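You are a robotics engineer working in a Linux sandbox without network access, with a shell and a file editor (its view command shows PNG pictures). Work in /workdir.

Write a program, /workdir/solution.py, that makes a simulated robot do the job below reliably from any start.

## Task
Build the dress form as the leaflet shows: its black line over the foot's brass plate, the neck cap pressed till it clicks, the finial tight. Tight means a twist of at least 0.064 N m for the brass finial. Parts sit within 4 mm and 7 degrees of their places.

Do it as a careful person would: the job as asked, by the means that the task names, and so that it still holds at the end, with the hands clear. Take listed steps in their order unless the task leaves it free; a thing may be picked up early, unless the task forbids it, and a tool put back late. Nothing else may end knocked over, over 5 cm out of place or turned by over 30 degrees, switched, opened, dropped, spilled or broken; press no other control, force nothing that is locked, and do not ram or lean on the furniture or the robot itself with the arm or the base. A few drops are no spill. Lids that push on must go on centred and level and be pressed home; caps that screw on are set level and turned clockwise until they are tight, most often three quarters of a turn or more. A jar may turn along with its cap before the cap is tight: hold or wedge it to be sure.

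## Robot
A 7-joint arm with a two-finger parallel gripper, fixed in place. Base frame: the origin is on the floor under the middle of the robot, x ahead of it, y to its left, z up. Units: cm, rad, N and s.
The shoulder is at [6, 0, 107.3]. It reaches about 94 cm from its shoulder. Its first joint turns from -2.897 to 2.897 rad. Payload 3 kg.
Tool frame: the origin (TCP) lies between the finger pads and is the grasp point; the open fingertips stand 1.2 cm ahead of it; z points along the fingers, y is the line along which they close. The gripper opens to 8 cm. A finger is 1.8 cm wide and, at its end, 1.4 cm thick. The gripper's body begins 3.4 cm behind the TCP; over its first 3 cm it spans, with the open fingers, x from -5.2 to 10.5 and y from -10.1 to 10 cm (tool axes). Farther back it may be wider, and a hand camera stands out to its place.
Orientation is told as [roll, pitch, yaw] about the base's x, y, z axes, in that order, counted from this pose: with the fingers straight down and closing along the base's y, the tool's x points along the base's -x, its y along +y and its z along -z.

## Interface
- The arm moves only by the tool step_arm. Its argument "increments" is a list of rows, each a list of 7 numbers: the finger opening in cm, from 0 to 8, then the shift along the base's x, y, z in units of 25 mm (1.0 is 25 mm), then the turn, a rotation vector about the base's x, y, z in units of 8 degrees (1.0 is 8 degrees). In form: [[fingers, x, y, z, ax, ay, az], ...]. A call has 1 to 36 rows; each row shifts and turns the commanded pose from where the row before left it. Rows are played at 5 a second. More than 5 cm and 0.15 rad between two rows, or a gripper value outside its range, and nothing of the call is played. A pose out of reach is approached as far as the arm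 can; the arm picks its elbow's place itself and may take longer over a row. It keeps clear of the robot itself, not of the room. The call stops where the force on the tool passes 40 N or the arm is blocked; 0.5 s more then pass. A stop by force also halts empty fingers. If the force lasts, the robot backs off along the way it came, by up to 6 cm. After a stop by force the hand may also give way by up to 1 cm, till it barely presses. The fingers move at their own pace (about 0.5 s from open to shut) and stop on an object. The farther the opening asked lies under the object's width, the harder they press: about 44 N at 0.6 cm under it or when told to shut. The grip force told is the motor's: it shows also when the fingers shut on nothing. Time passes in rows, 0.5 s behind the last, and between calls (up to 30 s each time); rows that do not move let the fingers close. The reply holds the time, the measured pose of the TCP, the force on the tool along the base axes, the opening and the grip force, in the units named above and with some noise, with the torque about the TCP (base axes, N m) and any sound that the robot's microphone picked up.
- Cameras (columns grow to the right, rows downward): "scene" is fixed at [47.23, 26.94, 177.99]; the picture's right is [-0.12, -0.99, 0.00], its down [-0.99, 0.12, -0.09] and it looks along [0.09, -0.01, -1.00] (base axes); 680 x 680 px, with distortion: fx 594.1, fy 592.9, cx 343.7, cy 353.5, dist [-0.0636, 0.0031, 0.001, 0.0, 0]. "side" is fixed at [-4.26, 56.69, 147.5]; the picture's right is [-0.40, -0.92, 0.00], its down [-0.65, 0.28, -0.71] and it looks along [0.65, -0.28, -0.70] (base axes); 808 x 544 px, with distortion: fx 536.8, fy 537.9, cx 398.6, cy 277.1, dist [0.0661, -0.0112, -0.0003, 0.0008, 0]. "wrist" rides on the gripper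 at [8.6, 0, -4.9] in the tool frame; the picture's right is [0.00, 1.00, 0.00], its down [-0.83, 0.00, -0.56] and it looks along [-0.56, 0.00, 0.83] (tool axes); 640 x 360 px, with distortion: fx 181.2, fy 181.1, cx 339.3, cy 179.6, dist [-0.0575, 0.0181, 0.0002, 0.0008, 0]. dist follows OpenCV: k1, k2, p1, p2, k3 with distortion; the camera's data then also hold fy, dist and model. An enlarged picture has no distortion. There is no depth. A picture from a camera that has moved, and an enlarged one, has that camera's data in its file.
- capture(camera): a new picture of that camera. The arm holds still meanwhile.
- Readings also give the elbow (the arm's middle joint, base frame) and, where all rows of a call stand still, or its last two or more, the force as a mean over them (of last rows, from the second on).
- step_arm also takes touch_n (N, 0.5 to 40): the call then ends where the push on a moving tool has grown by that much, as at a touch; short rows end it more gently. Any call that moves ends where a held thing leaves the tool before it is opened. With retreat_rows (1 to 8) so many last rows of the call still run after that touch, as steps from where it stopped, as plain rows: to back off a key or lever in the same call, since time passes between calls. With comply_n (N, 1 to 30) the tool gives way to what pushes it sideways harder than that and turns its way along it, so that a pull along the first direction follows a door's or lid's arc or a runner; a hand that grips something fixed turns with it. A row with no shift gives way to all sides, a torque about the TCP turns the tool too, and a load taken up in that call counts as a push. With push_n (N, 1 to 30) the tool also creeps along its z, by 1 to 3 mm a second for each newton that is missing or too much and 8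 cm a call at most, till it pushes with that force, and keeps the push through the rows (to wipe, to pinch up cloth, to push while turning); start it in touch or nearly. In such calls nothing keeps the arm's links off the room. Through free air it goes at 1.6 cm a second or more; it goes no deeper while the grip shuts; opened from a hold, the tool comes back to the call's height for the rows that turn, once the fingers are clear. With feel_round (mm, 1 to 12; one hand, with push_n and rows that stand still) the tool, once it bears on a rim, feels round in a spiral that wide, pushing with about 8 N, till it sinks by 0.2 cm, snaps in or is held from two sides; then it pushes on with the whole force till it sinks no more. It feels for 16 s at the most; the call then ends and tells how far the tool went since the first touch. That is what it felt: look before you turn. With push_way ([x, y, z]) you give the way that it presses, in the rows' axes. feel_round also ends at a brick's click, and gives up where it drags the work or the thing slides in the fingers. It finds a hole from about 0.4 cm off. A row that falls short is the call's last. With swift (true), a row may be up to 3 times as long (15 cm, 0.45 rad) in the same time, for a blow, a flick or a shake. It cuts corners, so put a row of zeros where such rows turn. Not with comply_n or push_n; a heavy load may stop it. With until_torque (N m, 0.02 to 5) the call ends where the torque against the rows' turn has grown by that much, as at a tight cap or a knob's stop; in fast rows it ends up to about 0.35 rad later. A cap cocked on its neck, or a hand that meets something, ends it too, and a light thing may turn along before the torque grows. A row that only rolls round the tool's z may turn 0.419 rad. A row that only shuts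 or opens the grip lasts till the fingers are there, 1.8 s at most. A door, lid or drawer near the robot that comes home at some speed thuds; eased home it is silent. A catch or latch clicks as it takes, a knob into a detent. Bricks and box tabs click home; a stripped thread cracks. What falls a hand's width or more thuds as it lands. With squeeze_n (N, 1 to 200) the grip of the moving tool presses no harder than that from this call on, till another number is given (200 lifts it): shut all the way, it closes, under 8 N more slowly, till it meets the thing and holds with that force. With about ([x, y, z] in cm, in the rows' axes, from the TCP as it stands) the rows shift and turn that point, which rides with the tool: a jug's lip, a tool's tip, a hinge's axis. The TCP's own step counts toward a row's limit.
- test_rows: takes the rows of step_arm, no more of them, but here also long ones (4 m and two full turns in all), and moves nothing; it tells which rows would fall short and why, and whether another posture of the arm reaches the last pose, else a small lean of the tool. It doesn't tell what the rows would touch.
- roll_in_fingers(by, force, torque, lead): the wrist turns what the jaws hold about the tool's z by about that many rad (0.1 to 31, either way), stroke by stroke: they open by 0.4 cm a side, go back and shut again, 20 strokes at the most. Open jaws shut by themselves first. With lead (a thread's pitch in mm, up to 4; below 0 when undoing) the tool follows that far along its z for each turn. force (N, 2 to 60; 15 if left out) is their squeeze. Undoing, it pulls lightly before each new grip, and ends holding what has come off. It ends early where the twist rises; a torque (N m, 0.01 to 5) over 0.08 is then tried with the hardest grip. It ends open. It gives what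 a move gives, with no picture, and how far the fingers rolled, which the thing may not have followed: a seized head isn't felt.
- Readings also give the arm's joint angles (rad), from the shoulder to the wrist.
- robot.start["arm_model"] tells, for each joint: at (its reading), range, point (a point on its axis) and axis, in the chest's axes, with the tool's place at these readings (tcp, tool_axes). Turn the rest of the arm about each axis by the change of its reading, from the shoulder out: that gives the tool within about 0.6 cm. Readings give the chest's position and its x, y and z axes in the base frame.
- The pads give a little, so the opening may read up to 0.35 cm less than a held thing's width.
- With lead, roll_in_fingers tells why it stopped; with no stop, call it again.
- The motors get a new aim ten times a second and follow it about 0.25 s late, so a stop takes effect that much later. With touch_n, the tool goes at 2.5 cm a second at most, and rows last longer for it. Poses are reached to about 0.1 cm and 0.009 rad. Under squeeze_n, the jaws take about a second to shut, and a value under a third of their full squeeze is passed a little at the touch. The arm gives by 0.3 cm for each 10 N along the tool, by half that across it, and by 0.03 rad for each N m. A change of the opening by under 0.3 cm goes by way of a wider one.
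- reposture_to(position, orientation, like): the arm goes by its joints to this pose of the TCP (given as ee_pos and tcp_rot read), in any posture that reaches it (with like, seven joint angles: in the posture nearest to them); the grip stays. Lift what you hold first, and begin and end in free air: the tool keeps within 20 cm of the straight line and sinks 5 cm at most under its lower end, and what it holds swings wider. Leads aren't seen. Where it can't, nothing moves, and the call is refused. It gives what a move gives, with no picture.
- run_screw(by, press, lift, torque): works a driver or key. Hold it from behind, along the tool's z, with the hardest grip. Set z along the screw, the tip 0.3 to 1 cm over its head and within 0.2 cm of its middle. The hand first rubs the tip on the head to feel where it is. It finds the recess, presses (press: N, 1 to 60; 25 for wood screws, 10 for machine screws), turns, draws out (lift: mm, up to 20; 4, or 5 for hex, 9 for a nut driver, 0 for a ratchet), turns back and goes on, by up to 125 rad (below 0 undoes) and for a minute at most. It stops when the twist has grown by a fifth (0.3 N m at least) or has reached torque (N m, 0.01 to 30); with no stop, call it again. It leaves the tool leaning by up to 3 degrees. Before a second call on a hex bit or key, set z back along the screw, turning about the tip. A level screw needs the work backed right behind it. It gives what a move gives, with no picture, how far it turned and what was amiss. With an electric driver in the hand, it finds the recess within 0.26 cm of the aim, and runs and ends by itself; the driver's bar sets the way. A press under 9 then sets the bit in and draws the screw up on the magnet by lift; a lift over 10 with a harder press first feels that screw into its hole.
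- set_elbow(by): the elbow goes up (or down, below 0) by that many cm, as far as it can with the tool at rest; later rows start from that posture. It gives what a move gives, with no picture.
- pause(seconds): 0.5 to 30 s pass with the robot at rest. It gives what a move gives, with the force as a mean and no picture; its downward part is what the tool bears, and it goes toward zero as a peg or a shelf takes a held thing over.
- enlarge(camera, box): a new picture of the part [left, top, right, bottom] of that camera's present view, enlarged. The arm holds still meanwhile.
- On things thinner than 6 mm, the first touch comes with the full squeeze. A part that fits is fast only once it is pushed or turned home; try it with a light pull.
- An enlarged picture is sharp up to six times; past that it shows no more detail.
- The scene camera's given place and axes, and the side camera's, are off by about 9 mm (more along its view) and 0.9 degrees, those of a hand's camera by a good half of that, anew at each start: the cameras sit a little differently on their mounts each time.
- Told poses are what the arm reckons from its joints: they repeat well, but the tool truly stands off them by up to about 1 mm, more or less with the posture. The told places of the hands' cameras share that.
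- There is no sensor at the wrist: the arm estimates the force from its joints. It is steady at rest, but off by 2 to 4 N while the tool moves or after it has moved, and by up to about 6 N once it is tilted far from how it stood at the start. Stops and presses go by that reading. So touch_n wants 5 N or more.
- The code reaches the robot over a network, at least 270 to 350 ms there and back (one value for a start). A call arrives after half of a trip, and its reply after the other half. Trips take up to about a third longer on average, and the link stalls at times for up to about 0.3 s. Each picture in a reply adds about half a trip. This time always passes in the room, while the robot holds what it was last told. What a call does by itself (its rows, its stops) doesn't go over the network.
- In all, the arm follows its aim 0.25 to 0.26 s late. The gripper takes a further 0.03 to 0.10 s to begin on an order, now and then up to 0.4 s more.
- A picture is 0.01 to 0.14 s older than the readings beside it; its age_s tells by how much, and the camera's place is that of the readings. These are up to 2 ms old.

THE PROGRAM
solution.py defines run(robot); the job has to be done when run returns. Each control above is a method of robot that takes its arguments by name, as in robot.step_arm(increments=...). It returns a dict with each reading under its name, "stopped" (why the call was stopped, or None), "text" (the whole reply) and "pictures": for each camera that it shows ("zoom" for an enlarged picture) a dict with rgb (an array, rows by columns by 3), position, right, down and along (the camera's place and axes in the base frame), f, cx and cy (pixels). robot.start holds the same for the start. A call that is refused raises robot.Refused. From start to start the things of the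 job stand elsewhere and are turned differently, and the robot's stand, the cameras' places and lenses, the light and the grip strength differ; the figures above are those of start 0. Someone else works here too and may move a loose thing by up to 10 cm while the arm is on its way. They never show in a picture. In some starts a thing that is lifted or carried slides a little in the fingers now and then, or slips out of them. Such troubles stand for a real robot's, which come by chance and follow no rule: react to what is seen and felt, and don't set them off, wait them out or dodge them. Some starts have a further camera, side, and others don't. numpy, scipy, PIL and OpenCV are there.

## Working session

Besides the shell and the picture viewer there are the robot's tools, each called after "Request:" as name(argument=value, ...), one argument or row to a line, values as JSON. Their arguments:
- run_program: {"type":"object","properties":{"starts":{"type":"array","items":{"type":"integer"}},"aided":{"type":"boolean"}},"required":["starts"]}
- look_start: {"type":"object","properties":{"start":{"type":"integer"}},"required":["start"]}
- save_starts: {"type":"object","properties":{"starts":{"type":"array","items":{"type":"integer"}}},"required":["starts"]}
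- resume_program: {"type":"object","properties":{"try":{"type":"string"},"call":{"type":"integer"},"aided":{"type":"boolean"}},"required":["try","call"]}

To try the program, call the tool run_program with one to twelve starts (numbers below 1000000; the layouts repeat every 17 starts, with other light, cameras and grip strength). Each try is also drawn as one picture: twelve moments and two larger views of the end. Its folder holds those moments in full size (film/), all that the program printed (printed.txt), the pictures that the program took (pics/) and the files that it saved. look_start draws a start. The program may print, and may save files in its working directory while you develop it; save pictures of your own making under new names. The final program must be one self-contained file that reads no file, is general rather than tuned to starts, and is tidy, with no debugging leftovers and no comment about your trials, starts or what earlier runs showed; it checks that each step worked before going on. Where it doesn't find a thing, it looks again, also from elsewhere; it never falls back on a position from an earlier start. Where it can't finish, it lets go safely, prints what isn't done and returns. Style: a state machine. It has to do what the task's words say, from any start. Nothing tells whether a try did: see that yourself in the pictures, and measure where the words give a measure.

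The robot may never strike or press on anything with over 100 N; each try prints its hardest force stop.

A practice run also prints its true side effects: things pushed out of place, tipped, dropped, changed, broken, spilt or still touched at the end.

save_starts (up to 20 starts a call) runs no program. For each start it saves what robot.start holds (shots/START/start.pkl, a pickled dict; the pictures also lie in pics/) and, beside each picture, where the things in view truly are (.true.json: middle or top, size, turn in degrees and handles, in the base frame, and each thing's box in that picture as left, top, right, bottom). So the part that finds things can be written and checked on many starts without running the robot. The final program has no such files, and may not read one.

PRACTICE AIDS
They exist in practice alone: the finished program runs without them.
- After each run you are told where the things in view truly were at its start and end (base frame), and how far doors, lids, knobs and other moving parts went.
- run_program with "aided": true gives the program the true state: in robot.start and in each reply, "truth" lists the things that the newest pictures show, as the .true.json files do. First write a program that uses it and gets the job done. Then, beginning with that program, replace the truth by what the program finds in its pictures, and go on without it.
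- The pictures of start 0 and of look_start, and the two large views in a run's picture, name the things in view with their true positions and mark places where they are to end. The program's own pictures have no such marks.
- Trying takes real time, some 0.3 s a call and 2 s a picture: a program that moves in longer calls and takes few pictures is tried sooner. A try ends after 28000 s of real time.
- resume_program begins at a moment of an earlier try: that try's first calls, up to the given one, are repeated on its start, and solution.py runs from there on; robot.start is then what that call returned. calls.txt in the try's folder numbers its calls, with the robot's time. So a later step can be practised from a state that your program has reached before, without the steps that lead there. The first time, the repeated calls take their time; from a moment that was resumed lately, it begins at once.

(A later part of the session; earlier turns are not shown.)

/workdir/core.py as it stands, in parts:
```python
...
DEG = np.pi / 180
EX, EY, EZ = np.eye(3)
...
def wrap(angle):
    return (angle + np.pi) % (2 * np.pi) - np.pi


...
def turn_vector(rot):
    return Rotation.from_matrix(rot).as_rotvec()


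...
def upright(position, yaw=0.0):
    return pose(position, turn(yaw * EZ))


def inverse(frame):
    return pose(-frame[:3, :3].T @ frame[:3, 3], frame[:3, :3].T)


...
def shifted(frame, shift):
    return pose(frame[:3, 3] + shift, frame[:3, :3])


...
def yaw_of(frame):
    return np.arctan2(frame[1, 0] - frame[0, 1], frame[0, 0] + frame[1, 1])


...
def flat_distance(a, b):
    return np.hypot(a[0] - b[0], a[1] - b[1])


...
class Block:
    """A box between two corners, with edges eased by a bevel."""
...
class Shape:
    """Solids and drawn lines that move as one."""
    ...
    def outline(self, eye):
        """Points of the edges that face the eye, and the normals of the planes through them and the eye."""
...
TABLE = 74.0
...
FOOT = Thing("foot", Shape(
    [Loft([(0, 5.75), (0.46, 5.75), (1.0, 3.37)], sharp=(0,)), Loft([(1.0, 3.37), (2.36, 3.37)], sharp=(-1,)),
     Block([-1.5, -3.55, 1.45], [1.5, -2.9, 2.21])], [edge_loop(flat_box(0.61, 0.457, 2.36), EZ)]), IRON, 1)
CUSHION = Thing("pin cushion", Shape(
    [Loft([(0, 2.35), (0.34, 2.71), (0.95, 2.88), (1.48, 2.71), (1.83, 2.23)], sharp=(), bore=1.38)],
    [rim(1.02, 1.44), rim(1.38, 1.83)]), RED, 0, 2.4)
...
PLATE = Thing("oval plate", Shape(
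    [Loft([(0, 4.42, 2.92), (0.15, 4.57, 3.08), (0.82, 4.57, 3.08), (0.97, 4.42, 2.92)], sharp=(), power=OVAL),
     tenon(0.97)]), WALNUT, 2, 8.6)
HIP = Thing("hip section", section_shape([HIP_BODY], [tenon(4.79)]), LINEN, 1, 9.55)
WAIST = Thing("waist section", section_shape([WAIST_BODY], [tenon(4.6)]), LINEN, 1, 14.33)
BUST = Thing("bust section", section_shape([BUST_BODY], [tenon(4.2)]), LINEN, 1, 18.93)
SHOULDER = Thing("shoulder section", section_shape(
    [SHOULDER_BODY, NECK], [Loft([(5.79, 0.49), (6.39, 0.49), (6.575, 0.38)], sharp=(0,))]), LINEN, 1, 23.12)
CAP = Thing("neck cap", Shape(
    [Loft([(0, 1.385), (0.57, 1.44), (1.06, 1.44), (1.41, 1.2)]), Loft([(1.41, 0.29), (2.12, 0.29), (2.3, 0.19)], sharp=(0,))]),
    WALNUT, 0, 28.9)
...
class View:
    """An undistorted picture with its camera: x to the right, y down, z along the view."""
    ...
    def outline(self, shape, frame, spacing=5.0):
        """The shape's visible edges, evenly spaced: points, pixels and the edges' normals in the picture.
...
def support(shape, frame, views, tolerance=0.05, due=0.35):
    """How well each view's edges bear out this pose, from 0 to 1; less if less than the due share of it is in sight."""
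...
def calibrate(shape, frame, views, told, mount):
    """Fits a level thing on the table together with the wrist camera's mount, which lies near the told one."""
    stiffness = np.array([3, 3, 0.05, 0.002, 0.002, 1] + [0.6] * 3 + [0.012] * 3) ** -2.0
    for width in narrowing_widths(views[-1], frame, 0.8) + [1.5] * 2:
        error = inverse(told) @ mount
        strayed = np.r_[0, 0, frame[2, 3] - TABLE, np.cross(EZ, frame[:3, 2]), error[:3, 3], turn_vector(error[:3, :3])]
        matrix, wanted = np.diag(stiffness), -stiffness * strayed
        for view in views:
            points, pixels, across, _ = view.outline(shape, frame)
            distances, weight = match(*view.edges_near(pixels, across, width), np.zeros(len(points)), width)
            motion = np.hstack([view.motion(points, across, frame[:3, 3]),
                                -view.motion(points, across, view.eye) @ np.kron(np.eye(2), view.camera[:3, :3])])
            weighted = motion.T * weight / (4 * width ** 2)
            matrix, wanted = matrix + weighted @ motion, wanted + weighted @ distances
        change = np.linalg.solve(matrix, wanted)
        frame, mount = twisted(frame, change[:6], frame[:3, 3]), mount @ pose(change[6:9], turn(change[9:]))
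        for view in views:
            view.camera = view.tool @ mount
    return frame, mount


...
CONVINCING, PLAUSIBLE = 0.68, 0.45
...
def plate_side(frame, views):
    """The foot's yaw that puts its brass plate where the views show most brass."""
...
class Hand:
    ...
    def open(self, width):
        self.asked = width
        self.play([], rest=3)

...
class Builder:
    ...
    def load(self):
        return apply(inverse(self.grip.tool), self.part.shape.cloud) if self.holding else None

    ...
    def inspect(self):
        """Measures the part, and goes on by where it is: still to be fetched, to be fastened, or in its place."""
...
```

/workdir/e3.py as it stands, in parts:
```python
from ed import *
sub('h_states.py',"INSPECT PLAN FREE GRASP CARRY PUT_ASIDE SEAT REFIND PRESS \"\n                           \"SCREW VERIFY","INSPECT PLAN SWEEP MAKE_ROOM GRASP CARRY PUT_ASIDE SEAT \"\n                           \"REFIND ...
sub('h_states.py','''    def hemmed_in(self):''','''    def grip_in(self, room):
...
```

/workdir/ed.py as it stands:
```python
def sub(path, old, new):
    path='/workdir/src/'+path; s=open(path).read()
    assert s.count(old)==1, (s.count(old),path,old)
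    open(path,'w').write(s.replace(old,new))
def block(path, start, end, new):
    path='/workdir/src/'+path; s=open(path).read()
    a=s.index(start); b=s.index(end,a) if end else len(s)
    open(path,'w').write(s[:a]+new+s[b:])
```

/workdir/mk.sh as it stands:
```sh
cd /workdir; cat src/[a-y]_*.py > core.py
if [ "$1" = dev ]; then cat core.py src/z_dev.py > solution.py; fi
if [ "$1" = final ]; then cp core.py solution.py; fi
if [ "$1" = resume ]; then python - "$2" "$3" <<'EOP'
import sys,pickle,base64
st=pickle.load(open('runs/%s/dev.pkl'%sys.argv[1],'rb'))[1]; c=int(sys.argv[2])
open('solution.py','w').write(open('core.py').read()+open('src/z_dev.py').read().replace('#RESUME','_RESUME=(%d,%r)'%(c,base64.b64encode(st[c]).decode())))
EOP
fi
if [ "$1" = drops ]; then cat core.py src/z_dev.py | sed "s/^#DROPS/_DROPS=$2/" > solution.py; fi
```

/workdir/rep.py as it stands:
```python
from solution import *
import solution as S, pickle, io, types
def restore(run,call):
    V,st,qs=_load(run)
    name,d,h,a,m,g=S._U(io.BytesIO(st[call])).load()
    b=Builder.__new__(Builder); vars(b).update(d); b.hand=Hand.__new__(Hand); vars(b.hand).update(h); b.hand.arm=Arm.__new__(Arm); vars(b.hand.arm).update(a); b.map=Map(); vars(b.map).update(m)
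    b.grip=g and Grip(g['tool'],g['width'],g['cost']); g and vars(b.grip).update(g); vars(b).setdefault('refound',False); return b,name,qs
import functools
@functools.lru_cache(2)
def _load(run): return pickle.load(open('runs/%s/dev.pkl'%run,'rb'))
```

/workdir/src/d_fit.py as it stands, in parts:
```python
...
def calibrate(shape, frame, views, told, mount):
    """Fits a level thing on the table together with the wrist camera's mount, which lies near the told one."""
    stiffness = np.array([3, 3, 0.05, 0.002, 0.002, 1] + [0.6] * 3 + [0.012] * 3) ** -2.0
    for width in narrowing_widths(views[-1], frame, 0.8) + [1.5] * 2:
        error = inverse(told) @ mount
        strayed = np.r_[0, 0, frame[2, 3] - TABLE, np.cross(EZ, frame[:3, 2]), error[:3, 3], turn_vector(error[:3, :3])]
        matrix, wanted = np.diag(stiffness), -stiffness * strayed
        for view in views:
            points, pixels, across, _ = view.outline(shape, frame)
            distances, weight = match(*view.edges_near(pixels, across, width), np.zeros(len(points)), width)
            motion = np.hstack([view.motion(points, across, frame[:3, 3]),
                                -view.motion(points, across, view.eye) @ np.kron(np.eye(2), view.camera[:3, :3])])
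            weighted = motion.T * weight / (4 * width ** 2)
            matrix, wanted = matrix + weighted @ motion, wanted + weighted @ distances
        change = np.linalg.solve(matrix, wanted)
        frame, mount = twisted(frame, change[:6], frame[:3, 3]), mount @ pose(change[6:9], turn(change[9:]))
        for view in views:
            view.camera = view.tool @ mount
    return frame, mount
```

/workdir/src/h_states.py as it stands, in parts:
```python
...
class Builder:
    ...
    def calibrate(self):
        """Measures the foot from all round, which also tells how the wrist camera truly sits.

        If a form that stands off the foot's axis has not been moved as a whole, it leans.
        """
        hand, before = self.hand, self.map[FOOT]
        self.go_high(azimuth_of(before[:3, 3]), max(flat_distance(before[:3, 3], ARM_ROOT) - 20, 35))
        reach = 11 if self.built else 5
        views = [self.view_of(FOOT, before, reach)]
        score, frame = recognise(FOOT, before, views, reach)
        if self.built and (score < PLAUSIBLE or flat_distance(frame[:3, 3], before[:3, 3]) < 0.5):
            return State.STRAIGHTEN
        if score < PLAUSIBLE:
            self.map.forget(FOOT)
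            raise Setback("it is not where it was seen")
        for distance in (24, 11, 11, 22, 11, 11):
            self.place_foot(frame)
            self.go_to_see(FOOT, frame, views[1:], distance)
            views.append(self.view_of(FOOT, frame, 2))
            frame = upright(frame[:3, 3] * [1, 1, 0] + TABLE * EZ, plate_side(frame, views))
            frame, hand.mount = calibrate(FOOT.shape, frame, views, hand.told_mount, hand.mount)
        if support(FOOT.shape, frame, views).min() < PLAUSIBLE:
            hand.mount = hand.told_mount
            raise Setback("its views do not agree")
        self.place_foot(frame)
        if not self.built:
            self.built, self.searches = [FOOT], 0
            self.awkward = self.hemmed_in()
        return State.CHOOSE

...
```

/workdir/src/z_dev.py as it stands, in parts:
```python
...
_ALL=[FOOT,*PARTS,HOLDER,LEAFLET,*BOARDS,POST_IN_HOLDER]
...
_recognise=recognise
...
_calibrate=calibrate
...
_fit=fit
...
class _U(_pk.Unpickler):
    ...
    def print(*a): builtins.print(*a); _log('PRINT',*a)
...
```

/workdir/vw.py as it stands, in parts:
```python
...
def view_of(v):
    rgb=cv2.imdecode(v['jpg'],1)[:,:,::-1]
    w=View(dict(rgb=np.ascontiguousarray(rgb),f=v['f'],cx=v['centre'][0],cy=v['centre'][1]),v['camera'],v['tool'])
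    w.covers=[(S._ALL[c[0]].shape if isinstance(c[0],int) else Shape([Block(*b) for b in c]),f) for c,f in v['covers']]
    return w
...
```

```bash
cd /workdir && sed -n 1,41p runs/032_start421/log.txt | cut -c1-200; sed -n 60,135p runs/032_start421/log.txt | grep -v "^     #" | cut -c1-160; grep -h "calib" runs/03[12]*/log.txt | awk 'NR%6==0' | cut -c1-150
```

```text
== #1 t=0 real 0 START foot  j3 0.00 dq 2.74 
== #2 t=2 real 1 SEEK foot  j3 -0.16 dq 0.18 
   located foot [39.64 24.02 74.48] tilt 5 
   located pin cushion [22.64 30.65 74.43] tilt 7 
   located post in its holder [32.64 43.37 74.68] tilt 1 
   located oval plate [ 9.93 53.19 74.74] tilt 12 
   located hip section [63.07 24.99 74.53] tilt 1 
   located waist section [30.59 53.08 74.83] tilt 0 
   located bust section [46.88 37.4  74.58] tilt 1 
   located shoulder section [38.04 65.48 74.66] tilt 1 
   located neck cap [75.79 12.81 74.39] tilt 1 
   located finial [88.76 14.02 74.41] tilt 1 
== #15 t=10 real 72 CALIBRATE foot  j3 -0.01 dq 0.01 
   recognise foot 0.90 [0.9] moved [-0.31 -2.14 -0.58]  cpu 0.3
   calib [-0.13  0.26  0.19] [-0.72 -0.08  0.49] [0.89 0.8 ] 
   calib [0.08 0.39 0.24] [-0.45 -0.2   0.4 ] [0.89 0.76 0.81] 
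   calib [0.11 0.2  0.18] [-0.55 -0.16  0.54] [0.85 0.44 0.79 0.66] 
   calib [0.13 0.18 0.18] [-0.58 -0.21  0.71] [0.78 0.46 0.71 0.67 0.67] 
   calib [0.19 0.06 0.24] [-0.65 -0.36  0.89] [0.75 0.63 0.58 0.69 0.66 0.65] 
   calib [0.17 0.03 0.25] [-0.68 -0.31  0.84] [0.75 0.59 0.67 0.71 0.72 0.68 0.75] 
== #54 t=102 real 162 CHOOSE foot  j3 -0.20 dq 0.21 
== #54 t=102 real 162 INSPECT pin cushion  j3 -0.20 dq 0.21 
   recognise pin cushion 0.84 [0.84] moved [ 0.47 -0.04 -0.13]  cpu 0.1
   recognise pin cushion 0.80 [0.81 0.78] moved [-0.05  0.05 -0.02]  cpu 0.2
== #64 t=128 real 185 PLAN pin cushion  j3 -0.07 dq 0.07 
== #64 t=128 real 185 GRASP pin cushion  j3 -0.07 dq 0.07 grip pitch 24 cost 1.5
   fit grasp pin cushion [0.83] moved [-0.02 -0.09 -0.03] 0.0 
     #69 step_arm {'touch_n': 6} [23.01, 28.67, 75.8] F [0.2, 1.0, 1.9] open 8.0 
   creep from [0.35 0.49 2.93] to [ 0.11 -0.05 -0.05] turn [ 0.17 -0.31 -0.16]
     #70 step_arm {'squeeze_n': 12} [23.02, 28.66, 75.8] F [0.7, 0.8, 1.4] open 5.73 
== #71 t=146 real 203 CARRY pin cushion  j3 -0.03 dq 0.04 
   in_hand 0.82 shift [ 0.09 -0.03 -0.03] turn [-0.12  0.39 -0.34] 
== #74 t=152 real 212 SEAT pin cushion  j3 -0.00 dq 0.00 
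   in_hand 0.82 shift [-0.02 -0.    0.01] turn [-0.1  -0.07 -0.28] 
   fit seat foot [0.9] moved [-0.08 -0.05 -0.06] 0.0 
     #82 step_arm {'touch_n': 6} [39.85, 22.37, 77.88] F [1.3, -0.4, 1.6] open 5.73 stopped in row 7: the force on the tool changed by as much as was asked; the commanded pose now lies on the row's li
   creep from [-0.01  0.07  1.14] to [ 0.05 -0.02  0.62] turn [ 0.27 -0.04 -0.29]
== #84 t=166 real 230 INSPECT pin cushion  j3 0.01 dq 0.01 
   recognise pin cushion 0.81 [0.81] moved [ 0.01 -0.02 -0.01]  cpu 0.1
   recognise pin cushion 0.83 [0.86 0.8 ] moved [ 0.11  0.08 -0.09]  cpu 0.3
== #90 t=176 real 241 CHOOSE pin cushion  j3 -0.10 dq 0.11 
   creep from [ 0.   -0.02  3.  ] to [ 0.    0.01 -0.04] turn [-0.14  0.04  0.06]
== #112 t=222 real 286 CARRY post  j3 0.05 dq 0.05 
   in_hand 0.76 shift [0.08 0.01 0.07] turn [-0.39 -0.13 -0.31] 
== #115 t=229 real 296 SEAT post  j3 -0.15 dq 0.15 
   in_hand 0.73 shift [-0.   -0.01  0.01] turn [0.12 0.1  0.2 ] 
   fit seat foot [0.78] moved [ 0.1   0.07 -0.04] -0.4 
   creep from [0.06 0.04 4.36] to [ 0.02 -0.01  2.09] turn [ 0.38 -0.08 -0.12]
== #127 t=266 real 357 INSPECT post  j3 -0.08 dq 0.08 
   recognise post 0.68 [0.68] moved [-0.18  0.06 -0.01]  cpu 0.2
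   recognise post 0.69 [0.73 0.65] moved [ 0.33 -0.02 -0.09]  cpu 0.4
== #135 t=278 real 368 CHOOSE post  j3 -0.17 dq 0.17 
== #135 t=278 real 368 INSPECT oval plate  j3 -0.17 dq 0.17 
   recognise oval plate 0.89 [0.89] moved [ 0.25 -0.16 -0.24]  cpu 0.2
   recognise oval plate 0.86 [0.86 0.85] moved [-0.02 -0.04  0.01]  cpu 0.3
== #139 t=288 real 378 PLAN oval plate  j3 -0.20 dq 0.19 
== #139 t=288 real 378 GRASP oval plate  j3 -0.20 dq 0.19 grip pitch 0 cost 0.2
   fit grasp oval plate [0.91] moved [ 0.04 -0.07 -0.01] -0.1 
   creep from [-0.46  0.57  2.92] to [-0.03  0.01  0.07] turn [ 0.27 -0.18  0.07]
== #146 t=301 real 392 CARRY oval plate  j3 -0.04 dq 0.03 
   in_hand 0.90 shift [-0.01 -0.02  0.13] turn [-0.08 -0.19  0.37] 
PRINT oval plate, carry: the arm was stopped: stopped in row 8: the held thing left the tool; the commanded pose is now the measured one
== #148 t=304 real 396 RECOVER oval plate  j3 -0.07 dq 0.07 
== #150 t=308 real 398 CHOOSE oval plate  j3 -0.05 dq 0.05 
== #150 t=308 real 398 INSPECT post  j3 -0.05 dq 0.05 
   recognise post 0.70 [0.7] moved [-0.31 -0.    0.01]  cpu 0.2
   recognise post 0.70 [0.71 0.68] moved [ 0.19  0.02 -0.02]  cpu 0.3
== #162 t=327 real 416 CHOOSE post  j3 -0.03 dq 0.03 
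== #162 t=327 real 416 SEEK oval plate  j3 -0.03 dq 0.03 
   located oval plate [ 8.6  55.11 74.62] tilt 6 
== #174 t=336 real 442 INSPECT oval plate  j3 -0.01 dq 0.01 
   recognise oval plate 0.89 [0.89] moved [-0.03 -0.1  -0.48]  cpu 0.1
   recognise oval plate 0.69 [0.81 0.58] moved [0.05 0.06 0.05]  cpu 0.2
== #194 t=381 real 473 PLAN oval plate  j3 0.08 dq 0.09 
== #194 t=381 real 473 GRASP oval plate  j3 0.08 dq 0.09 grip pitch -0 cost 0.1
   fit grasp oval plate [0.72] moved [-0.02 -0.03 -0.01] -0.0 
   creep from [-0.21  0.33  2.98] to [-0.02  0.07  0.08] turn [ 0.07  0.12 -0.25]
== #203 t=399 real 491 CARRY oval plate  j3 0.10 dq 0.11 
   in_hand 0.80 shift [-0.03 -0.02  0.45] turn [0.34 2.39 0.03] 
== #211 t=416 real 521 SEAT oval plate  j3 -0.10 dq 0.10 
   in_hand 0.84 shift [-0.03 -0.01  0.04] turn [ 0.12 -1.09  0.17] 
   fit seat post [0.72] moved [-0.01  0.01  0.07] -0.1 
   creep from [ 0.08 -0.01  2.46] to [0.1  0.01 0.49] turn [-0.12 -0.41  0.41]
== #221 t=432 real 544 INSPECT oval plate  j3 -0.05 dq 0.05 
   recognise oval plate 0.86 [0.86] moved [-0.08  0.01  0.05]  cpu 0.2
   recognise oval plate 0.77 [0.8  0.74] moved [ 0.08 -0.01 -0.02]  cpu 0.3
== #229 t=443 real 554 CHOOSE oval plate  j3 -0.07 dq 0.07 
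== #229 t=443 real 554 INSPECT hip section  j3 -0.07 dq 0.07 
   recognise hip section 0.83 [0.83] moved [ 0.23 -0.02 -0.01]  cpu 0.3
   rightway 1.16 
   recognise hip section 0.74 [0.75 0.74] moved [-0.02 -0.04  0.11]  cpu 0.4
   rightway 1.47 
== #236 t=456 real 566 PLAN hip section  j3 -0.05 dq 0.06 
== #236 t=456 real 566 GRASP hip section  j3 -0.05 dq 0.06 grip pitch -0 cost 0.0
   fit grasp hip section [0.83] moved [-0.01  0.01 -0.05] 0.3 
   creep from [-0.01  0.08  2.97] to [ 0.04 -0.08  0.12] turn [ 0.12 -0.27 -0.31]
== #242 t=469 real 577 CARRY hip section  j3 -0.03 dq 0.03 
   in_hand 0.77 shift [ 0.02 -0.01  0.12] turn [-0.3   0.1   0.15] 
== #244 t=474 real 585 SEAT hip section  j3 0.15 dq 0.16 
   in_hand 0.69 shift [-0.02  0.01  0.02] turn [-0.12 -0.23  0.07] 
   fit seat oval plate [0.78] moved [-0.03 -0.01  0.02] -0.1 
   creep from [0.08 0.01 2.81] to [0.11 0.   0.48] turn [ 0.25 -0.14 -0.03]
== #254 t=490 real 606 INSPECT hip section  j3 0.11 dq 0.11 
   calib [ 0.1  -0.09 -0.51] [-0.35 -0.38 -0.12] [0.89 0.82 0.8  0.8  0.76 0.77 0.77] 
   calib [-0.02  0.31  0.82] [-0.09 -0.1  -0.1 ] [0.84 0.73 0.73 0.73 0.71 0.73 0.68] 
   calib [ 0.7   0.18 -0.38] [ 0.09 -0.01 -0.11] [0.9  0.8  0.82 0.77 0.81 0.8  0.82] 
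   calib [-0.2  -0.05  0.16] [ 0.1   0.51 -0.03] [0.87 0.81 0.78 0.76 0.85 0.75 0.79] 
   calib [-0.19 -0.45 -0.65] [ 0.38 -0.02  0.44] [0.84 0.77 0.72 0.72 0.78 0.78 0.77] 
   calib [-0.33 -0.12  0.46] [-0.19  0.05 -0.06] [0.87 0.81 0.81 0.73 0.8  0.77 0.78] 
   calib [-0.41  0.09 -0.3 ] [-0.04  0.29 -0.07] [0.88 0.84 0.78 0.77 0.76 0.79 0.83] 
   calib [ 0.08  0.16 -0.65] [-0.1  -0.35  0.49] [0.77 0.76 0.68 0.79 0.68 0.78 0.73] 
   calib [ 0.36  0.25 -0.77] [ 0.37 -0.32 -0.37] [0.84 0.8  0.77 0.82 0.71 0.84 0.74] 
   calib [-0.02  0.09  1.37] [-0.12  0.4   0.85] [0.84 0.75 0.76 0.72 0.73 0.77 0.75] 
   calib [-0.04  0.   -0.85] [ 0.21 -0.16 -0.68] [0.85 0.77 0.73 0.78 0.79 0.83 0.72] 
   calib [ 0.07  0.48 -0.54] [ 0.25 -0.09 -0.41] [0.88 0.72 0.8  0.75 0.76 0.79 0.76] 
   calib [ 0.1  -0.06 -0.65] [ 0.42 -0.14 -0.34] [0.85 0.74 0.79 0.75 0.67 0.75 0.75] 
   calib [-0.2   0.21  0.3 ] [-0.07 -0.65 -0.17] [0.84 0.73 0.79 0.77 0.71 0.7  0.76] 
   calib [ 0.04 -0.01 -1.68] [ 0.34 -0.59 -0.08] [0.89 0.82 0.84 0.82 0.74 0.81 0.76] 
   calib [-0.25 -0.15 -0.48] [0.27 0.15 0.22] [0.83 0.79 0.78 0.74 0.8  0.77 0.75] 
   calib [0.16 0.1  0.16] [-0.2  -0.1  -0.03] [0.87 0.79 0.77 0.79 0.87 0.85 0.77] 
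   calib [ 0.3  -0.12 -0.49] [-0.08 -0.14 -0.66] [0.85 0.77 0.76 0.77 0.83 0.79 0.77] 
   calib [0.4  0.53 0.06] [ 0.16 -0.48 -0.31] [0.86 0.78 0.81 0.77 0.76 0.79 0.76] 
   calib [ 0.15 -0.33 -0.91] [-0.05  0.06 -0.25] [0.87 0.74 0.78 0.75 0.74 0.83 0.78] 
   calib [ 0.16 -0.03  0.03] [0.06 0.28 0.36] [0.8  0.7  0.72 0.74 0.77 0.71 0.74] 
   calib [0.17 0.03 0.25] [-0.68 -0.31  0.84] [0.75 0.59 0.67 0.71 0.72 0.68 0.75] 
   calib [ 0.28 -0.07 -0.69] [0.18 0.28 0.54] [0.84 0.79 0.79 0.79 0.68 0.79 0.79] 
   calib [-0.19 -0.43  0.68] [-0.63 -0.68  0.09] [0.89 0.81 0.71 0.74 0.78 0.78 0.79] 
```

```bash
cd /workdir && cat vw.py; cat > t39.py <<'E'
from rep import *
import sys
np.set_printoptions(precision=2,suppress=True,linewidth=200)
run=sys.argv[1]
V,st,qs=pickle.load(open('runs/%s/dev.pkl'%run,'rb'))
c=min(k for k in st if k>50); b,name,_=restore(run,c)
recs=[v for v in V if v['thing']==0 and v['tag'] in('rec','cal') and v['call']<=c]
def mk(v):
    rgb=cv2.imdecode(v['jpg'],1)[:,:,::-1]
    view=View(dict(rgb=rgb,f=v['f'],cx=v['centre'][0],cy=v['centre'][1]),v['tool']@b.hand.mount,v['tool'])
    for sh,fr in v['covers']:
        view.covers.append((S._ALL[sh[0]].shape if isinstance(sh[0],int) else Shape([Block(*x) for x in sh]),fr))
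    return view
views=[mk(v) for v in recs]; fr=b.map[FOOT]
print(fr[:3,3],yaw_of(fr)/DEG,support(FOOT.shape,fr,views))
ims=[]
for v,view in zip(recs,views):
    f=S._fit(FOOT.shape,fr,[view],[.5,.5,.5,.002,.002,.02],.3)
    q=[x for x in qs if x[0]<v['call']][-1]
    print(v['call'],view.tool[:3,3],np.round(q[3],2),'own fit',(f-fr)[:3,3],'%.1f'%(wrap(yaw_of(f)-yaw_of(fr))/DEG),support(FOOT.shape,f,[view]))
    im=cv2.resize(view.rgb[:,:,::-1].copy(),None,fx=1,fy=1)
    for p in view.outline(FOOT.shape,fr,3)[1]: cv2.circle(im,tuple(np.round(p).astype(int)),0,(0,255,0),-1)
    ims.append(cv2.resize(im,(480,int(480*im.shape[0]/im.shape[1]))))
h=max(i.shape[0] for i in ims); ims=[np.pad(i,((0,h-i.shape[0]),(0,0),(0,0))) for i in ims]; ims+= [ims[0]*0]*(9-len(ims))
cv2.imwrite('v/t39.png',np.vstack([np.hstack(ims[i:i+3]) for i in (0,3,6)]))
for leave in [None]+list(range(len(views))):
    vs=[v for i,v in enumerate(views) if i!=leave]
    for v in views: v.camera=v.tool@b.hand.mount
    f,m=S._calibrate(FOOT.shape,fr,vs,b.hand.told_mount,b.hand.mount)
    for v in views: v.camera=v.tool@m
    e=inverse(b.hand.told_mount)@m
    print(leave,f[:3,3],e[:3,3],turn_vector(e[:3,:3])/DEG,support(FOOT.shape,f,views))
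E
python t39.py 032_start421
```

```text
from rep import *
import sys
def view_of(v):
    rgb=cv2.imdecode(v['jpg'],1)[:,:,::-1]
    w=View(dict(rgb=np.ascontiguousarray(rgb),f=v['f'],cx=v['centre'][0],cy=v['centre'][1]),v['camera'],v['tool'])
    w.covers=[(S._ALL[c[0]].shape if isinstance(c[0],int) else Shape([Block(*b) for b in c]),f) for c,f in v['covers']]
    return w
if __name__=='__main__':
    V=pickle.load(open('runs/%s/dev.pkl'%sys.argv[1],'rb'))[0]; a,z=int(sys.argv[2]),int(sys.argv[3]); ims=[]
    for v in V:
        if a<=v['call']<=z:
            w=view_of(v); im=cv2.imdecode(v['jpg'],1); t=S._ALL[v['thing']]
            for p in w.outline(t.shape,v['frame'])[1]: cv2.circle(im,tuple(int(x) for x in p),1,(0,255,0),-1)
            s=min(480/im.shape[1],320/im.shape[0]); im=cv2.resize(im,None,fx=s,fy=s); c=np.zeros((320,480,3),np.uint8); c[:im.shape[0],:im.shape[1]]=im
            cv2.putText(c,'%d %s %s'%(v['call'],v['tag'],t.name),(4,14),0,0.5,(0,0,255),1); ims.append(c)
    ims=ims[:9]; ims+=[0*ims[0]]*(-len(ims)%3)
    cv2.imwrite('v/vw.png',np.vstack([np.hstack(ims[i:i+3]) for i in range(0,len(ims),3)]))
[39.86 22.37 73.76] 172.26866689002125 [0.75 0.58 0.67 0.69 0.7  0.67 0.73]
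22 [ 34.47  20.31 119.01] [ 0.61 -0.66  0.01  2.39  0.    1.42  0.  ] own fit [-0.    0.05  0.09] -0.1 [0.86]
29 [39.36  9.88 95.78] [ 0.11 -0.43  0.01  2.86  0.77  0.8  -2.03] own fit [ 0.04 -0.04 -0.03] -0.1 [0.77]
41 [37.39 21.62 85.74] [ 0.35 -0.01  0.1   2.86 -0.91  0.06  1.09] own fit [-0.05  0.04  0.01] -0.2 [0.78]
43 [42.67 21.72 85.77] [ 0.35  0.13  0.14  2.51  0.24  0.7  -2.59] own fit [-0.02 -0.01 -0.05] 0.2 [0.76]
46 [45.41 31.91 94.02] [ 0.7   0.33  0.04  1.93 -0.17  1.39 -3.38] own fit [-0.03 -0.02 -0.08] -0.2 [0.73]
51 [39.89 22.37 86.05] [ 0.79  0.02 -0.21  2.71  0.01  0.41  1.37] own fit [-0.03 -0.05  0.02] -0.1 [0.82]
54 [37.42 20.91 85.57] [ 0.67 -0.01 -0.2   2.92 -0.47 -0.04  0.43] own fit [-0.02  0.01  0.05] -0.2 [0.79]
None [39.86 22.38 73.76] [0.16 0.02 0.26] [-0.7  -0.3   0.81] [0.72 0.6  0.66 0.68 0.7  0.67 0.74]
0 [39.86 22.36 73.91] [-0.08  0.01  0.15] [-1.03  0.53  0.01] [0.29 0.76 0.67 0.73 0.73 0.64 0.74]
1 [39.86 22.38 73.81] [0.11 0.08 0.23] [-0.61 -0.07  0.25] [0.83 0.38 0.72 0.66 0.61 0.61 0.76]
2 [39.87 22.36 73.77] [0.22 0.03 0.24] [-0.71 -0.45  0.99] [0.72 0.66 0.54 0.69 0.7  0.75 0.64]
3 [39.86 22.39 73.78] [0.17 0.04 0.27] [-0.67 -0.21  0.55] [0.79 0.55 0.66 0.57 0.7  0.63 0.75]
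4 [39.87 22.36 73.83] [0.14 0.09 0.2 ] [-0.63 -0.2   0.51] [0.81 0.44 0.64 0.68 0.53 0.66 0.73]
5 [39.87 22.4  73.85] [0.14 0.13 0.22] [-0.63 -0.23  0.72] [0.77 0.5  0.74 0.65 0.7  0.43 0.72]
6 [39.86 22.36 73.76] [0.19 0.05 0.24] [-0.66 -0.38  0.92] [0.74 0.64 0.6  0.72 0.71 0.69 0.61]
```

```bash
cd /workdir && cat > t40.py <<'E'
from rep import *
from vw import view_of
import sys,glob,re
np.set_printoptions(precision=2,suppress=True,linewidth=220)
for f in sorted(glob.glob('runs/029*/dev.pkl')+glob.glob('runs/03[12]*/dev.pkl')):
    run=f[5:-8]; V,st,qs=pickle.load(open(f,'rb'))
    b,name,_=restore(run,max(st))
    c=[k for k in sorted(st) if restore(run,k)[0].built][0]; b0=restore(run,c)[0]
    zs=[]
    for p in (CUSHION,PLATE,HIP,WAIST,BUST,SHOULDER):
        r=[v for v in V if v['tag']=='rec' and S._ALL[v['thing']] is p and abs(v['frame'][2,3]-74-p.seat)<.6]
        zs.append(r[1]['frame'][2,3]-74-p.seat if len(r)>1 else np.nan)
    L=open('runs/%s/log.txt'%run).read(); m=re.findall(r"push_n': 24\} \[.*?, .*?, (.*?)\]",L)
    print(run,'foot %.2f'%(b0.map[FOOT][2,3]-74),np.array(zs),m)
E
python t40.py
```

```text
029_start312 foot -0.00 [-0.01 -0.04 -0.04 -0.06 -0.06 -0.03] []
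029_start313 foot 0.02 [-0.   -0.   -0.06 -0.06 -0.05 -0.05] ['105.57']
029_start314 foot -0.00 [ 0.15 -0.01 -0.03 -0.03 -0.04 -0.05] ['105.63']
029_start315 foot 0.00 [-0.01 -0.02 -0.05 -0.05 -0.06 -0.05] ['105.6']
029_start316 foot 0.03 [-0.01  0.02 -0.03 -0.03 -0.01  0.01] ['105.61']
029_start317 foot -0.01 [-0.    0.   -0.06 -0.07 -0.01 -0.06] ['105.54']
029_start318 foot -0.05 [-0.09 -0.11 -0.11 -0.1  -0.11 -0.11] ['105.58']
029_start319 foot -0.02 [-0.05 -0.06 -0.08 -0.06 -0.06 -0.06] ['105.5']
029_start320 foot 0.07 [ 0.02  0.04 -0.03 -0.   -0.01  0.02] ['105.64']
029_start321 foot 0.01 [-0.29 -0.02 -0.06 -0.02 -0.01 -0.04] ['105.61']
029_start322 foot -0.02 [-0.06 -0.05 -0.08 -0.04 -0.03 -0.06] ['105.58']
029_start323 foot 0.00 [-0.01 -0.08 -0.04 -0.04 -0.04 -0.07] ['105.49']
031_start400 foot 0.00 [-0.01 -0.01 -0.02 -0.02 -0.03 -0.02] ['105.5']
031_start401 foot 0.03 [ 0.01  0.01 -0.02  0.06  0.04  0.02] ['105.68']
031_start402 foot 0.04 [-0.01 -0.02 -0.05 -0.03 -0.02  0.01] ['105.59']
031_start403 foot 0.01 [-0.02 -0.04 -0.06 -0.05 -0.05 -0.04] ['105.62']
031_start404 foot 0.04 [0.04 0.02 0.01 0.   0.04 0.03] ['105.63']
031_start405 foot -0.01 [-0.03 -0.05 -0.1  -0.04 -0.06 -0.09] ['105.58']
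031_start406 foot 0.03 [-0.01 -0.01 -0.03 -0.03  0.   -0.02] ['105.6']
031_start407 foot -0.00 [-0.   -0.04 -0.04 -0.   -0.03 -0.05] ['105.59']
031_start408 foot 0.00 [-0.01 -0.01 -0.06 -0.08 -0.06 -0.05] ['105.64']
031_start409 foot -0.01 [-0.01 -0.03 -0.05 -0.05 -0.07 -0.04] ['105.58']
031_start410 foot 0.03 [-0.02  0.   -0.02 -0.02  0.   -0.  ] ['105.64']
031_start411 foot 0.03 [ 0.02  0.03 -0.01 -0.   -0.    0.02] ['105.46']
032_start412 foot -0.04 [-0.12 -0.02 -0.14 -0.11 -0.1  -0.11] ['105.44']
032_start413 foot 0.02 [ 0.02  0.02 -0.02 -0.03 -0.01 -0.02] ['105.5']
032_start414 foot 0.01 [-0.03 -0.   -0.03 -0.04 -0.03  0.01] ['105.44']
032_start415 foot 0.02 [-0.01 -0.01 -0.06 -0.02 -0.02 -0.04] ['105.5']
032_start416 foot 0.03 [-0.01 -0.02 -0.01 -0.04 -0.04 -0.05] ['105.5']
032_start417 foot -0.01 [-0.55 -0.   -0.05 -0.04 -0.06 -0.03] ['105.47']
032_start418 foot 0.02 [ 0.01 -0.03 -0.06 -0.02 -0.04 -0.03] ['105.45']
032_start419 foot -0.00 [-0.02 -0.   -0.05 -0.04 -0.01 -0.01] ['105.51']
032_start420 foot 0.01 [-0.05 -0.04 -0.04 -0.03  0.   -0.04] ['105.52']
032_start421 foot -0.24 [-0.22 -0.25 -0.3  -0.23 -0.26 -0.22] ['105.47']
032_start422 foot 0.00 [-0.06 -0.01 -0.09 -0.06 -0.05 -0.04] ['105.49']
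032_start423 foot -0.04 [-0.07 -0.08 -0.09 -0.08 -0.05 -0.09] ['105.46']
```

```bash
cd /workdir && cat > t41.py <<'E'
from rep import *
from vw import view_of
import sys,glob,re,inspect
np.set_printoptions(precision=2,suppress=True,linewidth=220)
src=inspect.getsource(S._calibrate)
def variant(z):
    d=dict(vars(S)); exec(src.replace('[3, 3, 0.05,','[3, 3, %g,'%z),d); return d['calibrate']
for run in sys.argv[1:]:
    V,st,qs=pickle.load(open('runs/%s/dev.pkl'%run,'rb'))
    c=[k for k in sorted(st) if restore(run,k)[0].built][0]; b=restore(run,c)[0]
    views=[view_of(v) for v in V if v['thing']==0 and v['tag'] in('rec','cal') and v['call']<=c]
    later=[v for v in V if v['tag']=='rec' and S._ALL[v['thing']] in (PLATE,HIP,WAIST,BUST,SHOULDER,CAP) and abs(v['frame'][2,3]-74-S._ALL[v['thing']].seat)<.6]
    for z in (0.05,0.01,0.002):
        cal=variant(z); m=b.hand.told_mount; f=S._recognise(FOOT,b.map[FOOT],[(setattr(views[0],'camera',views[0].tool@m),views[0])[1]],3)[1]
        for k in range(2,len(views)+1):
            for v in views: v.camera=v.tool@m
            f=upright(f[:3,3]*[1,1,0]+TABLE*EZ,plate_side(f,views[:k])); f,m=cal(FOOT.shape,f,views[:k],b.hand.told_mount,m)
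        e=inverse(b.hand.told_mount)@m; dz=[]; sup=[]; dxy=[]
        for a,bb in zip(later,later[1:]):
            if a['thing']==bb['thing'] and bb['call']-a['call']<8:
                t=S._ALL[a['thing']]; ws=[view_of(a),view_of(bb)]
                for w in ws: w.camera=w.tool@m
                g=S._fit(t.shape,bb['frame'],ws,[.5,.5,.5,.02,.02,.1],.4); dz.append(g[2,3]-74-t.seat); sup.append(support(t.shape,g,ws).mean()); dxy.append(flat_distance(g[:3,3],f[:3,3]))
        print(run,z,f[:3,3],e[:3,3],turn_vector(e[:3,:3])/DEG,'sup %.3f'%support(FOOT.shape,f,views).mean(),'later dz %.2f sup %.3f dxy %.2f'%(np.median(dz),np.mean(sup),np.mean(dxy)))
E
python t41.py 032_start421 032_start412 029_start318 029_start320 031_start404 032_start423
```

```text
032_start421 0.05 [39.86 22.38 73.76] [0.16 0.02 0.26] [-0.7  -0.3   0.82] sup 0.684 later dz -0.24 sup 0.729 dxy 0.16
032_start421 0.01 [39.88 22.38 73.99] [0.12 0.21 0.13] [-0.69 -0.13  0.53] sup 0.563 later dz -0.01 sup 0.720 dxy 0.15
032_start421 0.002 [39.88 22.38 74.  ] [0.1  0.19 0.12] [-0.76 -0.08  0.51] sup 0.578 later dz 0.00 sup 0.718 dxy 0.15
032_start412 0.05 [30.26 52.78 73.96] [ 0.1  -0.06 -0.65] [ 0.42 -0.13 -0.35] sup 0.738 later dz -0.11 sup 0.742 dxy 0.17
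032_start412 0.01 [30.26 52.78 74.  ] [ 0.1  -0.03 -0.67] [ 0.43 -0.13 -0.36] sup 0.735 later dz -0.08 sup 0.742 dxy 0.17
032_start412 0.002 [30.26 52.78 74.  ] [ 0.1  -0.03 -0.67] [ 0.43 -0.13 -0.36] sup 0.737 later dz -0.08 sup 0.742 dxy 0.17
029_start318 0.05 [58.24 29.27 73.94] [ 0.82 -0.25  0.55] [-0.21 -0.37 -0.2 ] sup 0.773 later dz -0.11 sup 0.740 dxy 0.08
029_start318 0.01 [58.24 29.27 74.  ] [ 0.82 -0.2   0.52] [-0.2  -0.36 -0.21] sup 0.770 later dz -0.06 sup 0.740 dxy 0.08
029_start318 0.002 [58.24 29.27 74.  ] [ 0.82 -0.2   0.52] [-0.2  -0.36 -0.21] sup 0.770 later dz -0.06 sup 0.740 dxy 0.08
029_start320 0.05 [59.56 40.95 74.07] [ 0.04  0.39 -0.27] [0.01 0.07 0.01] sup 0.782 later dz 0.01 sup 0.741 dxy 0.05
029_start320 0.01 [59.56 40.96 74.01] [ 0.04  0.35 -0.24] [0.   0.08 0.01] sup 0.770 later dz -0.05 sup 0.740 dxy 0.05
029_start320 0.002 [59.56 40.96 74.  ] [ 0.04  0.34 -0.23] [0.   0.08 0.01] sup 0.766 later dz -0.05 sup 0.740 dxy 0.05
031_start404 0.05 [39.72 22.41 74.05] [-0.18 -0.45 -0.64] [ 0.38 -0.02  0.45] sup 0.752 later dz 0.03 sup 0.683 dxy 0.06
031_start404 0.01 [39.72 22.41 74.01] [-0.18 -0.48 -0.62] [ 0.38 -0.03  0.46] sup 0.743 later dz -0.01 sup 0.682 dxy 0.06
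031_start404 0.002 [39.72 22.41 74.  ] [-0.18 -0.48 -0.62] [ 0.38 -0.03  0.46] sup 0.743 later dz -0.01 sup 0.682 dxy 0.06
032_start423 0.05 [45.14 36.4  73.96] [-0.2  -0.43  0.68] [-0.63 -0.67  0.08] sup 0.770 later dz -0.08 sup 0.758 dxy 0.05
032_start423 0.01 [45.14 36.4  74.  ] [-0.19 -0.4   0.67] [-0.63 -0.67  0.07] sup 0.768 later dz -0.04 sup 0.758 dxy 0.05
032_start423 0.002 [45.14 36.4  74.  ] [-0.19 -0.4   0.66] [-0.63 -0.67  0.07] sup 0.768 later dz -0.04 sup 0.759 dxy 0.05
```

```bash
cd /workdir && python - <<'E'
from ed import *
sub('d_fit.py','[3, 3, 0.05, 0.002, 0.002, 1]','[3, 3, 0.01, 0.002, 0.002, 1]')
sub('h_states.py','if support(FOOT.shape, frame, views).min() < PLAUSIBLE:','if support(FOOT.shape, frame, views, 0.12).min() < PLAUSIBLE:')
E
sh mk.sh dev; cat > t42.py <<'E'
from rep import *
from vw import view_of
import sys,glob
from multiprocessing import Pool
np.set_printoptions(precision=2,suppress=True,linewidth=220)
def one(run):
    V,st,qs=pickle.load(open('runs/%s/dev.pkl'%run,'rb'))
    c=[k for k in sorted(st) if restore(run,k)[0].built][0]; b=restore(run,c)[0]
    views=[view_of(v) for v in V if v['thing']==0 and v['tag'] in('rec','cal') and v['call']<=c][-7:]
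    m=b.hand.told_mount; views[0].camera=views[0].tool@m; f=S._recognise(FOOT,b.map[FOOT],views[:1],3)[1]
    for k in range(2,len(views)+1):
        for v in views: v.camera=v.tool@m
        f=upright(f[:3,3]*[1,1,0]+TABLE*EZ,plate_side(f,views[:k])); f,m=S._calibrate(FOOT.shape,f,views[:k],b.hand.told_mount,m)
    wrong=[support(FOOT.shape,shifted(f,[d,0,0]),views,.12).min() for d in (.2,.4)]
    return '%s %s dyaw %.1f min sup %.2f %.2f  off %s'%(run,(f-b.map[FOOT])[:3,3],wrap(yaw_of(f)-yaw_of(b.map[FOOT]))/DEG,support(FOOT.shape,f,views).min(),support(FOOT.shape,f,views,.12).min(),np.array(wrong))
with Pool(4) as p: print('\n'.join(p.map(one,[f[5:-8] for f in sorted(glob.glob('runs/029*/dev.pkl')+glob.glob('runs/03[12]*/dev.pkl'))])))
E
OMP_NUM_THREADS=1 timeout 550 python t42.py
```

```text
029_start312 [ 0. -0.  0.] dyaw 0.0 min sup 0.69 0.86  off [0.56 0.36]
029_start313 [ 0.    0.   -0.02] dyaw 0.1 min sup 0.74 0.88  off [0.6  0.39]
029_start314 [-0.  0.  0.] dyaw -0.0 min sup 0.71 0.85  off [0.54 0.32]
029_start315 [ 0.  0. -0.] dyaw -1.5 min sup 0.71 0.85  off [0.59 0.35]
029_start316 [-0.    0.   -0.03] dyaw 0.0 min sup 0.70 0.85  off [0.58 0.37]
029_start317 [-0.   -0.    0.01] dyaw -0.2 min sup 0.74 0.88  off [0.57 0.38]
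029_start318 [-0.   -0.    0.05] dyaw 0.0 min sup 0.72 0.88  off [0.6  0.42]
029_start319 [ 0.   -0.    0.02] dyaw -0.0 min sup 0.75 0.87  off [0.6  0.38]
029_start320 [ 0.    0.   -0.06] dyaw 0.1 min sup 0.66 0.86  off [0.57 0.38]
029_start321 [-0.   -0.   -0.01] dyaw 0.1 min sup 0.71 0.88  off [0.61 0.42]
029_start322 [ 0.   -0.    0.02] dyaw 0.1 min sup 0.70 0.86  off [0.54 0.34]
029_start323 [ 0. -0. -0.] dyaw -0.1 min sup 0.72 0.88  off [0.56 0.38]
031_start400 [ 0. -0. -0.] dyaw -0.2 min sup 0.76 0.87  off [0.55 0.38]
031_start401 [-0.    0.   -0.02] dyaw 0.1 min sup 0.67 0.83  off [0.57 0.37]
031_start402 [-0.    0.   -0.04] dyaw -0.0 min sup 0.75 0.88  off [0.6  0.41]
031_start403 [-0.   -0.   -0.01] dyaw -0.0 min sup 0.74 0.88  off [0.62 0.4 ]
031_start404 [-0.    0.   -0.04] dyaw -0.2 min sup 0.70 0.83  off [0.55 0.35]
031_start405 [-0.    0.    0.01] dyaw 0.1 min sup 0.70 0.87  off [0.59 0.37]
031_start406 [-0.   -0.   -0.03] dyaw -0.1 min sup 0.74 0.88  off [0.57 0.37]
031_start407 [0. 0. 0.] dyaw -0.1 min sup 0.67 0.82  off [0.56 0.35]
031_start408 [ 0. -0.  0.] dyaw -0.0 min sup 0.69 0.84  off [0.55 0.36]
031_start409 [-0.    0.    0.01] dyaw 0.1 min sup 0.72 0.87  off [0.57 0.37]
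031_start410 [ 0.    0.   -0.02] dyaw -0.2 min sup 0.69 0.84  off [0.56 0.35]
031_start411 [-0.   -0.   -0.03] dyaw 0.0 min sup 0.72 0.86  off [0.58 0.37]
032_start412 [-0.   -0.    0.03] dyaw 0.0 min sup 0.67 0.85  off [0.57 0.38]
032_start413 [-0.    0.   -0.02] dyaw -0.0 min sup 0.68 0.83  off [0.54 0.38]
032_start414 [ 0.   -0.   -0.01] dyaw -0.0 min sup 0.74 0.88  off [0.57 0.42]
032_start415 [-0.    0.   -0.02] dyaw 0.0 min sup 0.73 0.86  off [0.53 0.35]
032_start416 [-0.    0.   -0.03] dyaw -0.0 min sup 0.74 0.88  off [0.56 0.39]
032_start417 [-0.   -0.    0.01] dyaw -0.1 min sup 0.73 0.86  off [0.52 0.32]
032_start418 [-0.    0.   -0.02] dyaw -0.0 min sup 0.75 0.88  off [0.59 0.35]
032_start419 [0. 0. 0.] dyaw 0.1 min sup 0.71 0.87  off [0.58 0.37]
032_start420 [-0. -0. -0.] dyaw -0.0 min sup 0.68 0.82  off [0.56 0.37]
032_start421 [0.02 0.01 0.22] dyaw 4.5 min sup 0.41 0.68  off [0.53 0.37]
032_start422 [-0.  0. -0.] dyaw 0.0 min sup 0.68 0.85  off [0.57 0.35]
032_start423 [-0.    0.    0.04] dyaw 0.1 min sup 0.70 0.86  off [0.57 0.37]
```

```bash
cd /workdir && ls && cat mk.sh && wc -l src/* && cat t42.py
```

```text
b1.pkl
b2.pkl
bundle.py
core.py
data.py
devlib.py
devv.py
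e1.py
e2.py
e3.py
ed.py
exp1.py
exp2.py
exp3.py
exp4.py
exp5.py
exp6.py
exp7.py
mk.sh
mont.py
mshots.py
o1.txt
o2.txt
ov.py
ov2.py
ovset.py
pics
qs.py
rect.py
rep.py
runs
shapes0.py
shots
solution.py
src
src_bak1
src_bak2
src_bak3
src_bak4
src_bak5
start0
t0.py
t1.py
t10.py
t11.py
t12.py
t13.py
t14.py
t15.py
t16.py
t17.py
t18.py
t19.pkl
t19.py
t2.py
t20.py
t21.py
t22.py
t23.py
t24.py
t25.py
t26.py
t27.py
t28.py
t3.py
t30.py
t31.py
t32.py
t33.py
t34.py
t35.py
t36.py
t37.py
t38.py
t39.py
t4.py
t40.py
t41.py
t42.py
t5.py
t6.py
t7.py
t8.py
t9.py
t_b1.py
t_b2.py
t_fit0.py
top_truth.pkl
v
viz.py
vw.py
worlds.pkl
cd /workdir; cat src/[a-y]_*.py > core.py
if [ "$1" = dev ]; then cat core.py src/z_dev.py > solution.py; fi
if [ "$1" = final ]; then cp core.py solution.py; fi
if [ "$1" = resume ]; then python - "$2" "$3" <<'EOP'
import sys,pickle,base64
st=pickle.load(open('runs/%s/dev.pkl'%sys.argv[1],'rb'))[1]; c=int(sys.argv[2])
open('solution.py','w').write(open('core.py').read()+open('src/z_dev.py').read().replace('#RESUME','_RESUME=(%d,%r)'%(c,base64.b64encode(st[c]).decode())))
EOP
fi
if [ "$1" = drops ]; then cat core.py src/z_dev.py | sed "s/^#DROPS/_DROPS=$2/" > solution.py; fi
   100 src/a_head.py
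   143 src/b_solids.py
   155 src/c_parts.py
   173 src/d_fit.py
   286 src/e_find.py
   371 src/f_plan.py
   154 src/g_hand.py
   600 src/h_states.py
   120 src/z_dev.py
  2102 total
from rep import *
from vw import view_of
import sys,glob
from multiprocessing import Pool
np.set_printoptions(precision=2,suppress=True,linewidth=220)
def one(run):
    V,st,qs=pickle.load(open('runs/%s/dev.pkl'%run,'rb'))
    c=[k for k in sorted(st) if restore(run,k)[0].built][0]; b=restore(run,c)[0]
    views=[view_of(v) for v in V if v['thing']==0 and v['tag'] in('rec','cal') and v['call']<=c][-7:]
    m=b.hand.told_mount; views[0].camera=views[0].tool@m; f=S._recognise(FOOT,b.map[FOOT],views[:1],3)[1]
    for k in range(2,len(views)+1):
        for v in views: v.camera=v.tool@m
        f=upright(f[:3,3]*[1,1,0]+TABLE*EZ,plate_side(f,views[:k])); f,m=S._calibrate(FOOT.shape,f,views[:k],b.hand.told_mount,m)
    wrong=[support(FOOT.shape,shifted(f,[d,0,0]),views,.12).min() for d in (.2,.4)]
    return '%s %s dyaw %.1f min sup %.2f %.2f  off %s'%(run,(f-b.map[FOOT])[:3,3],wrap(yaw_of(f)-yaw_of(b.map[FOOT]))/DEG,support(FOOT.shape,f,views).min(),support(FOOT.shape,f,views,.12).min(),np.array(wrong))
with Pool(4) as p: print('\n'.join(p.map(one,[f[5:-8] for f in sorted(glob.glob('runs/029*/dev.pkl')+glob.glob('runs/03[12]*/dev.pkl'))])))
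```

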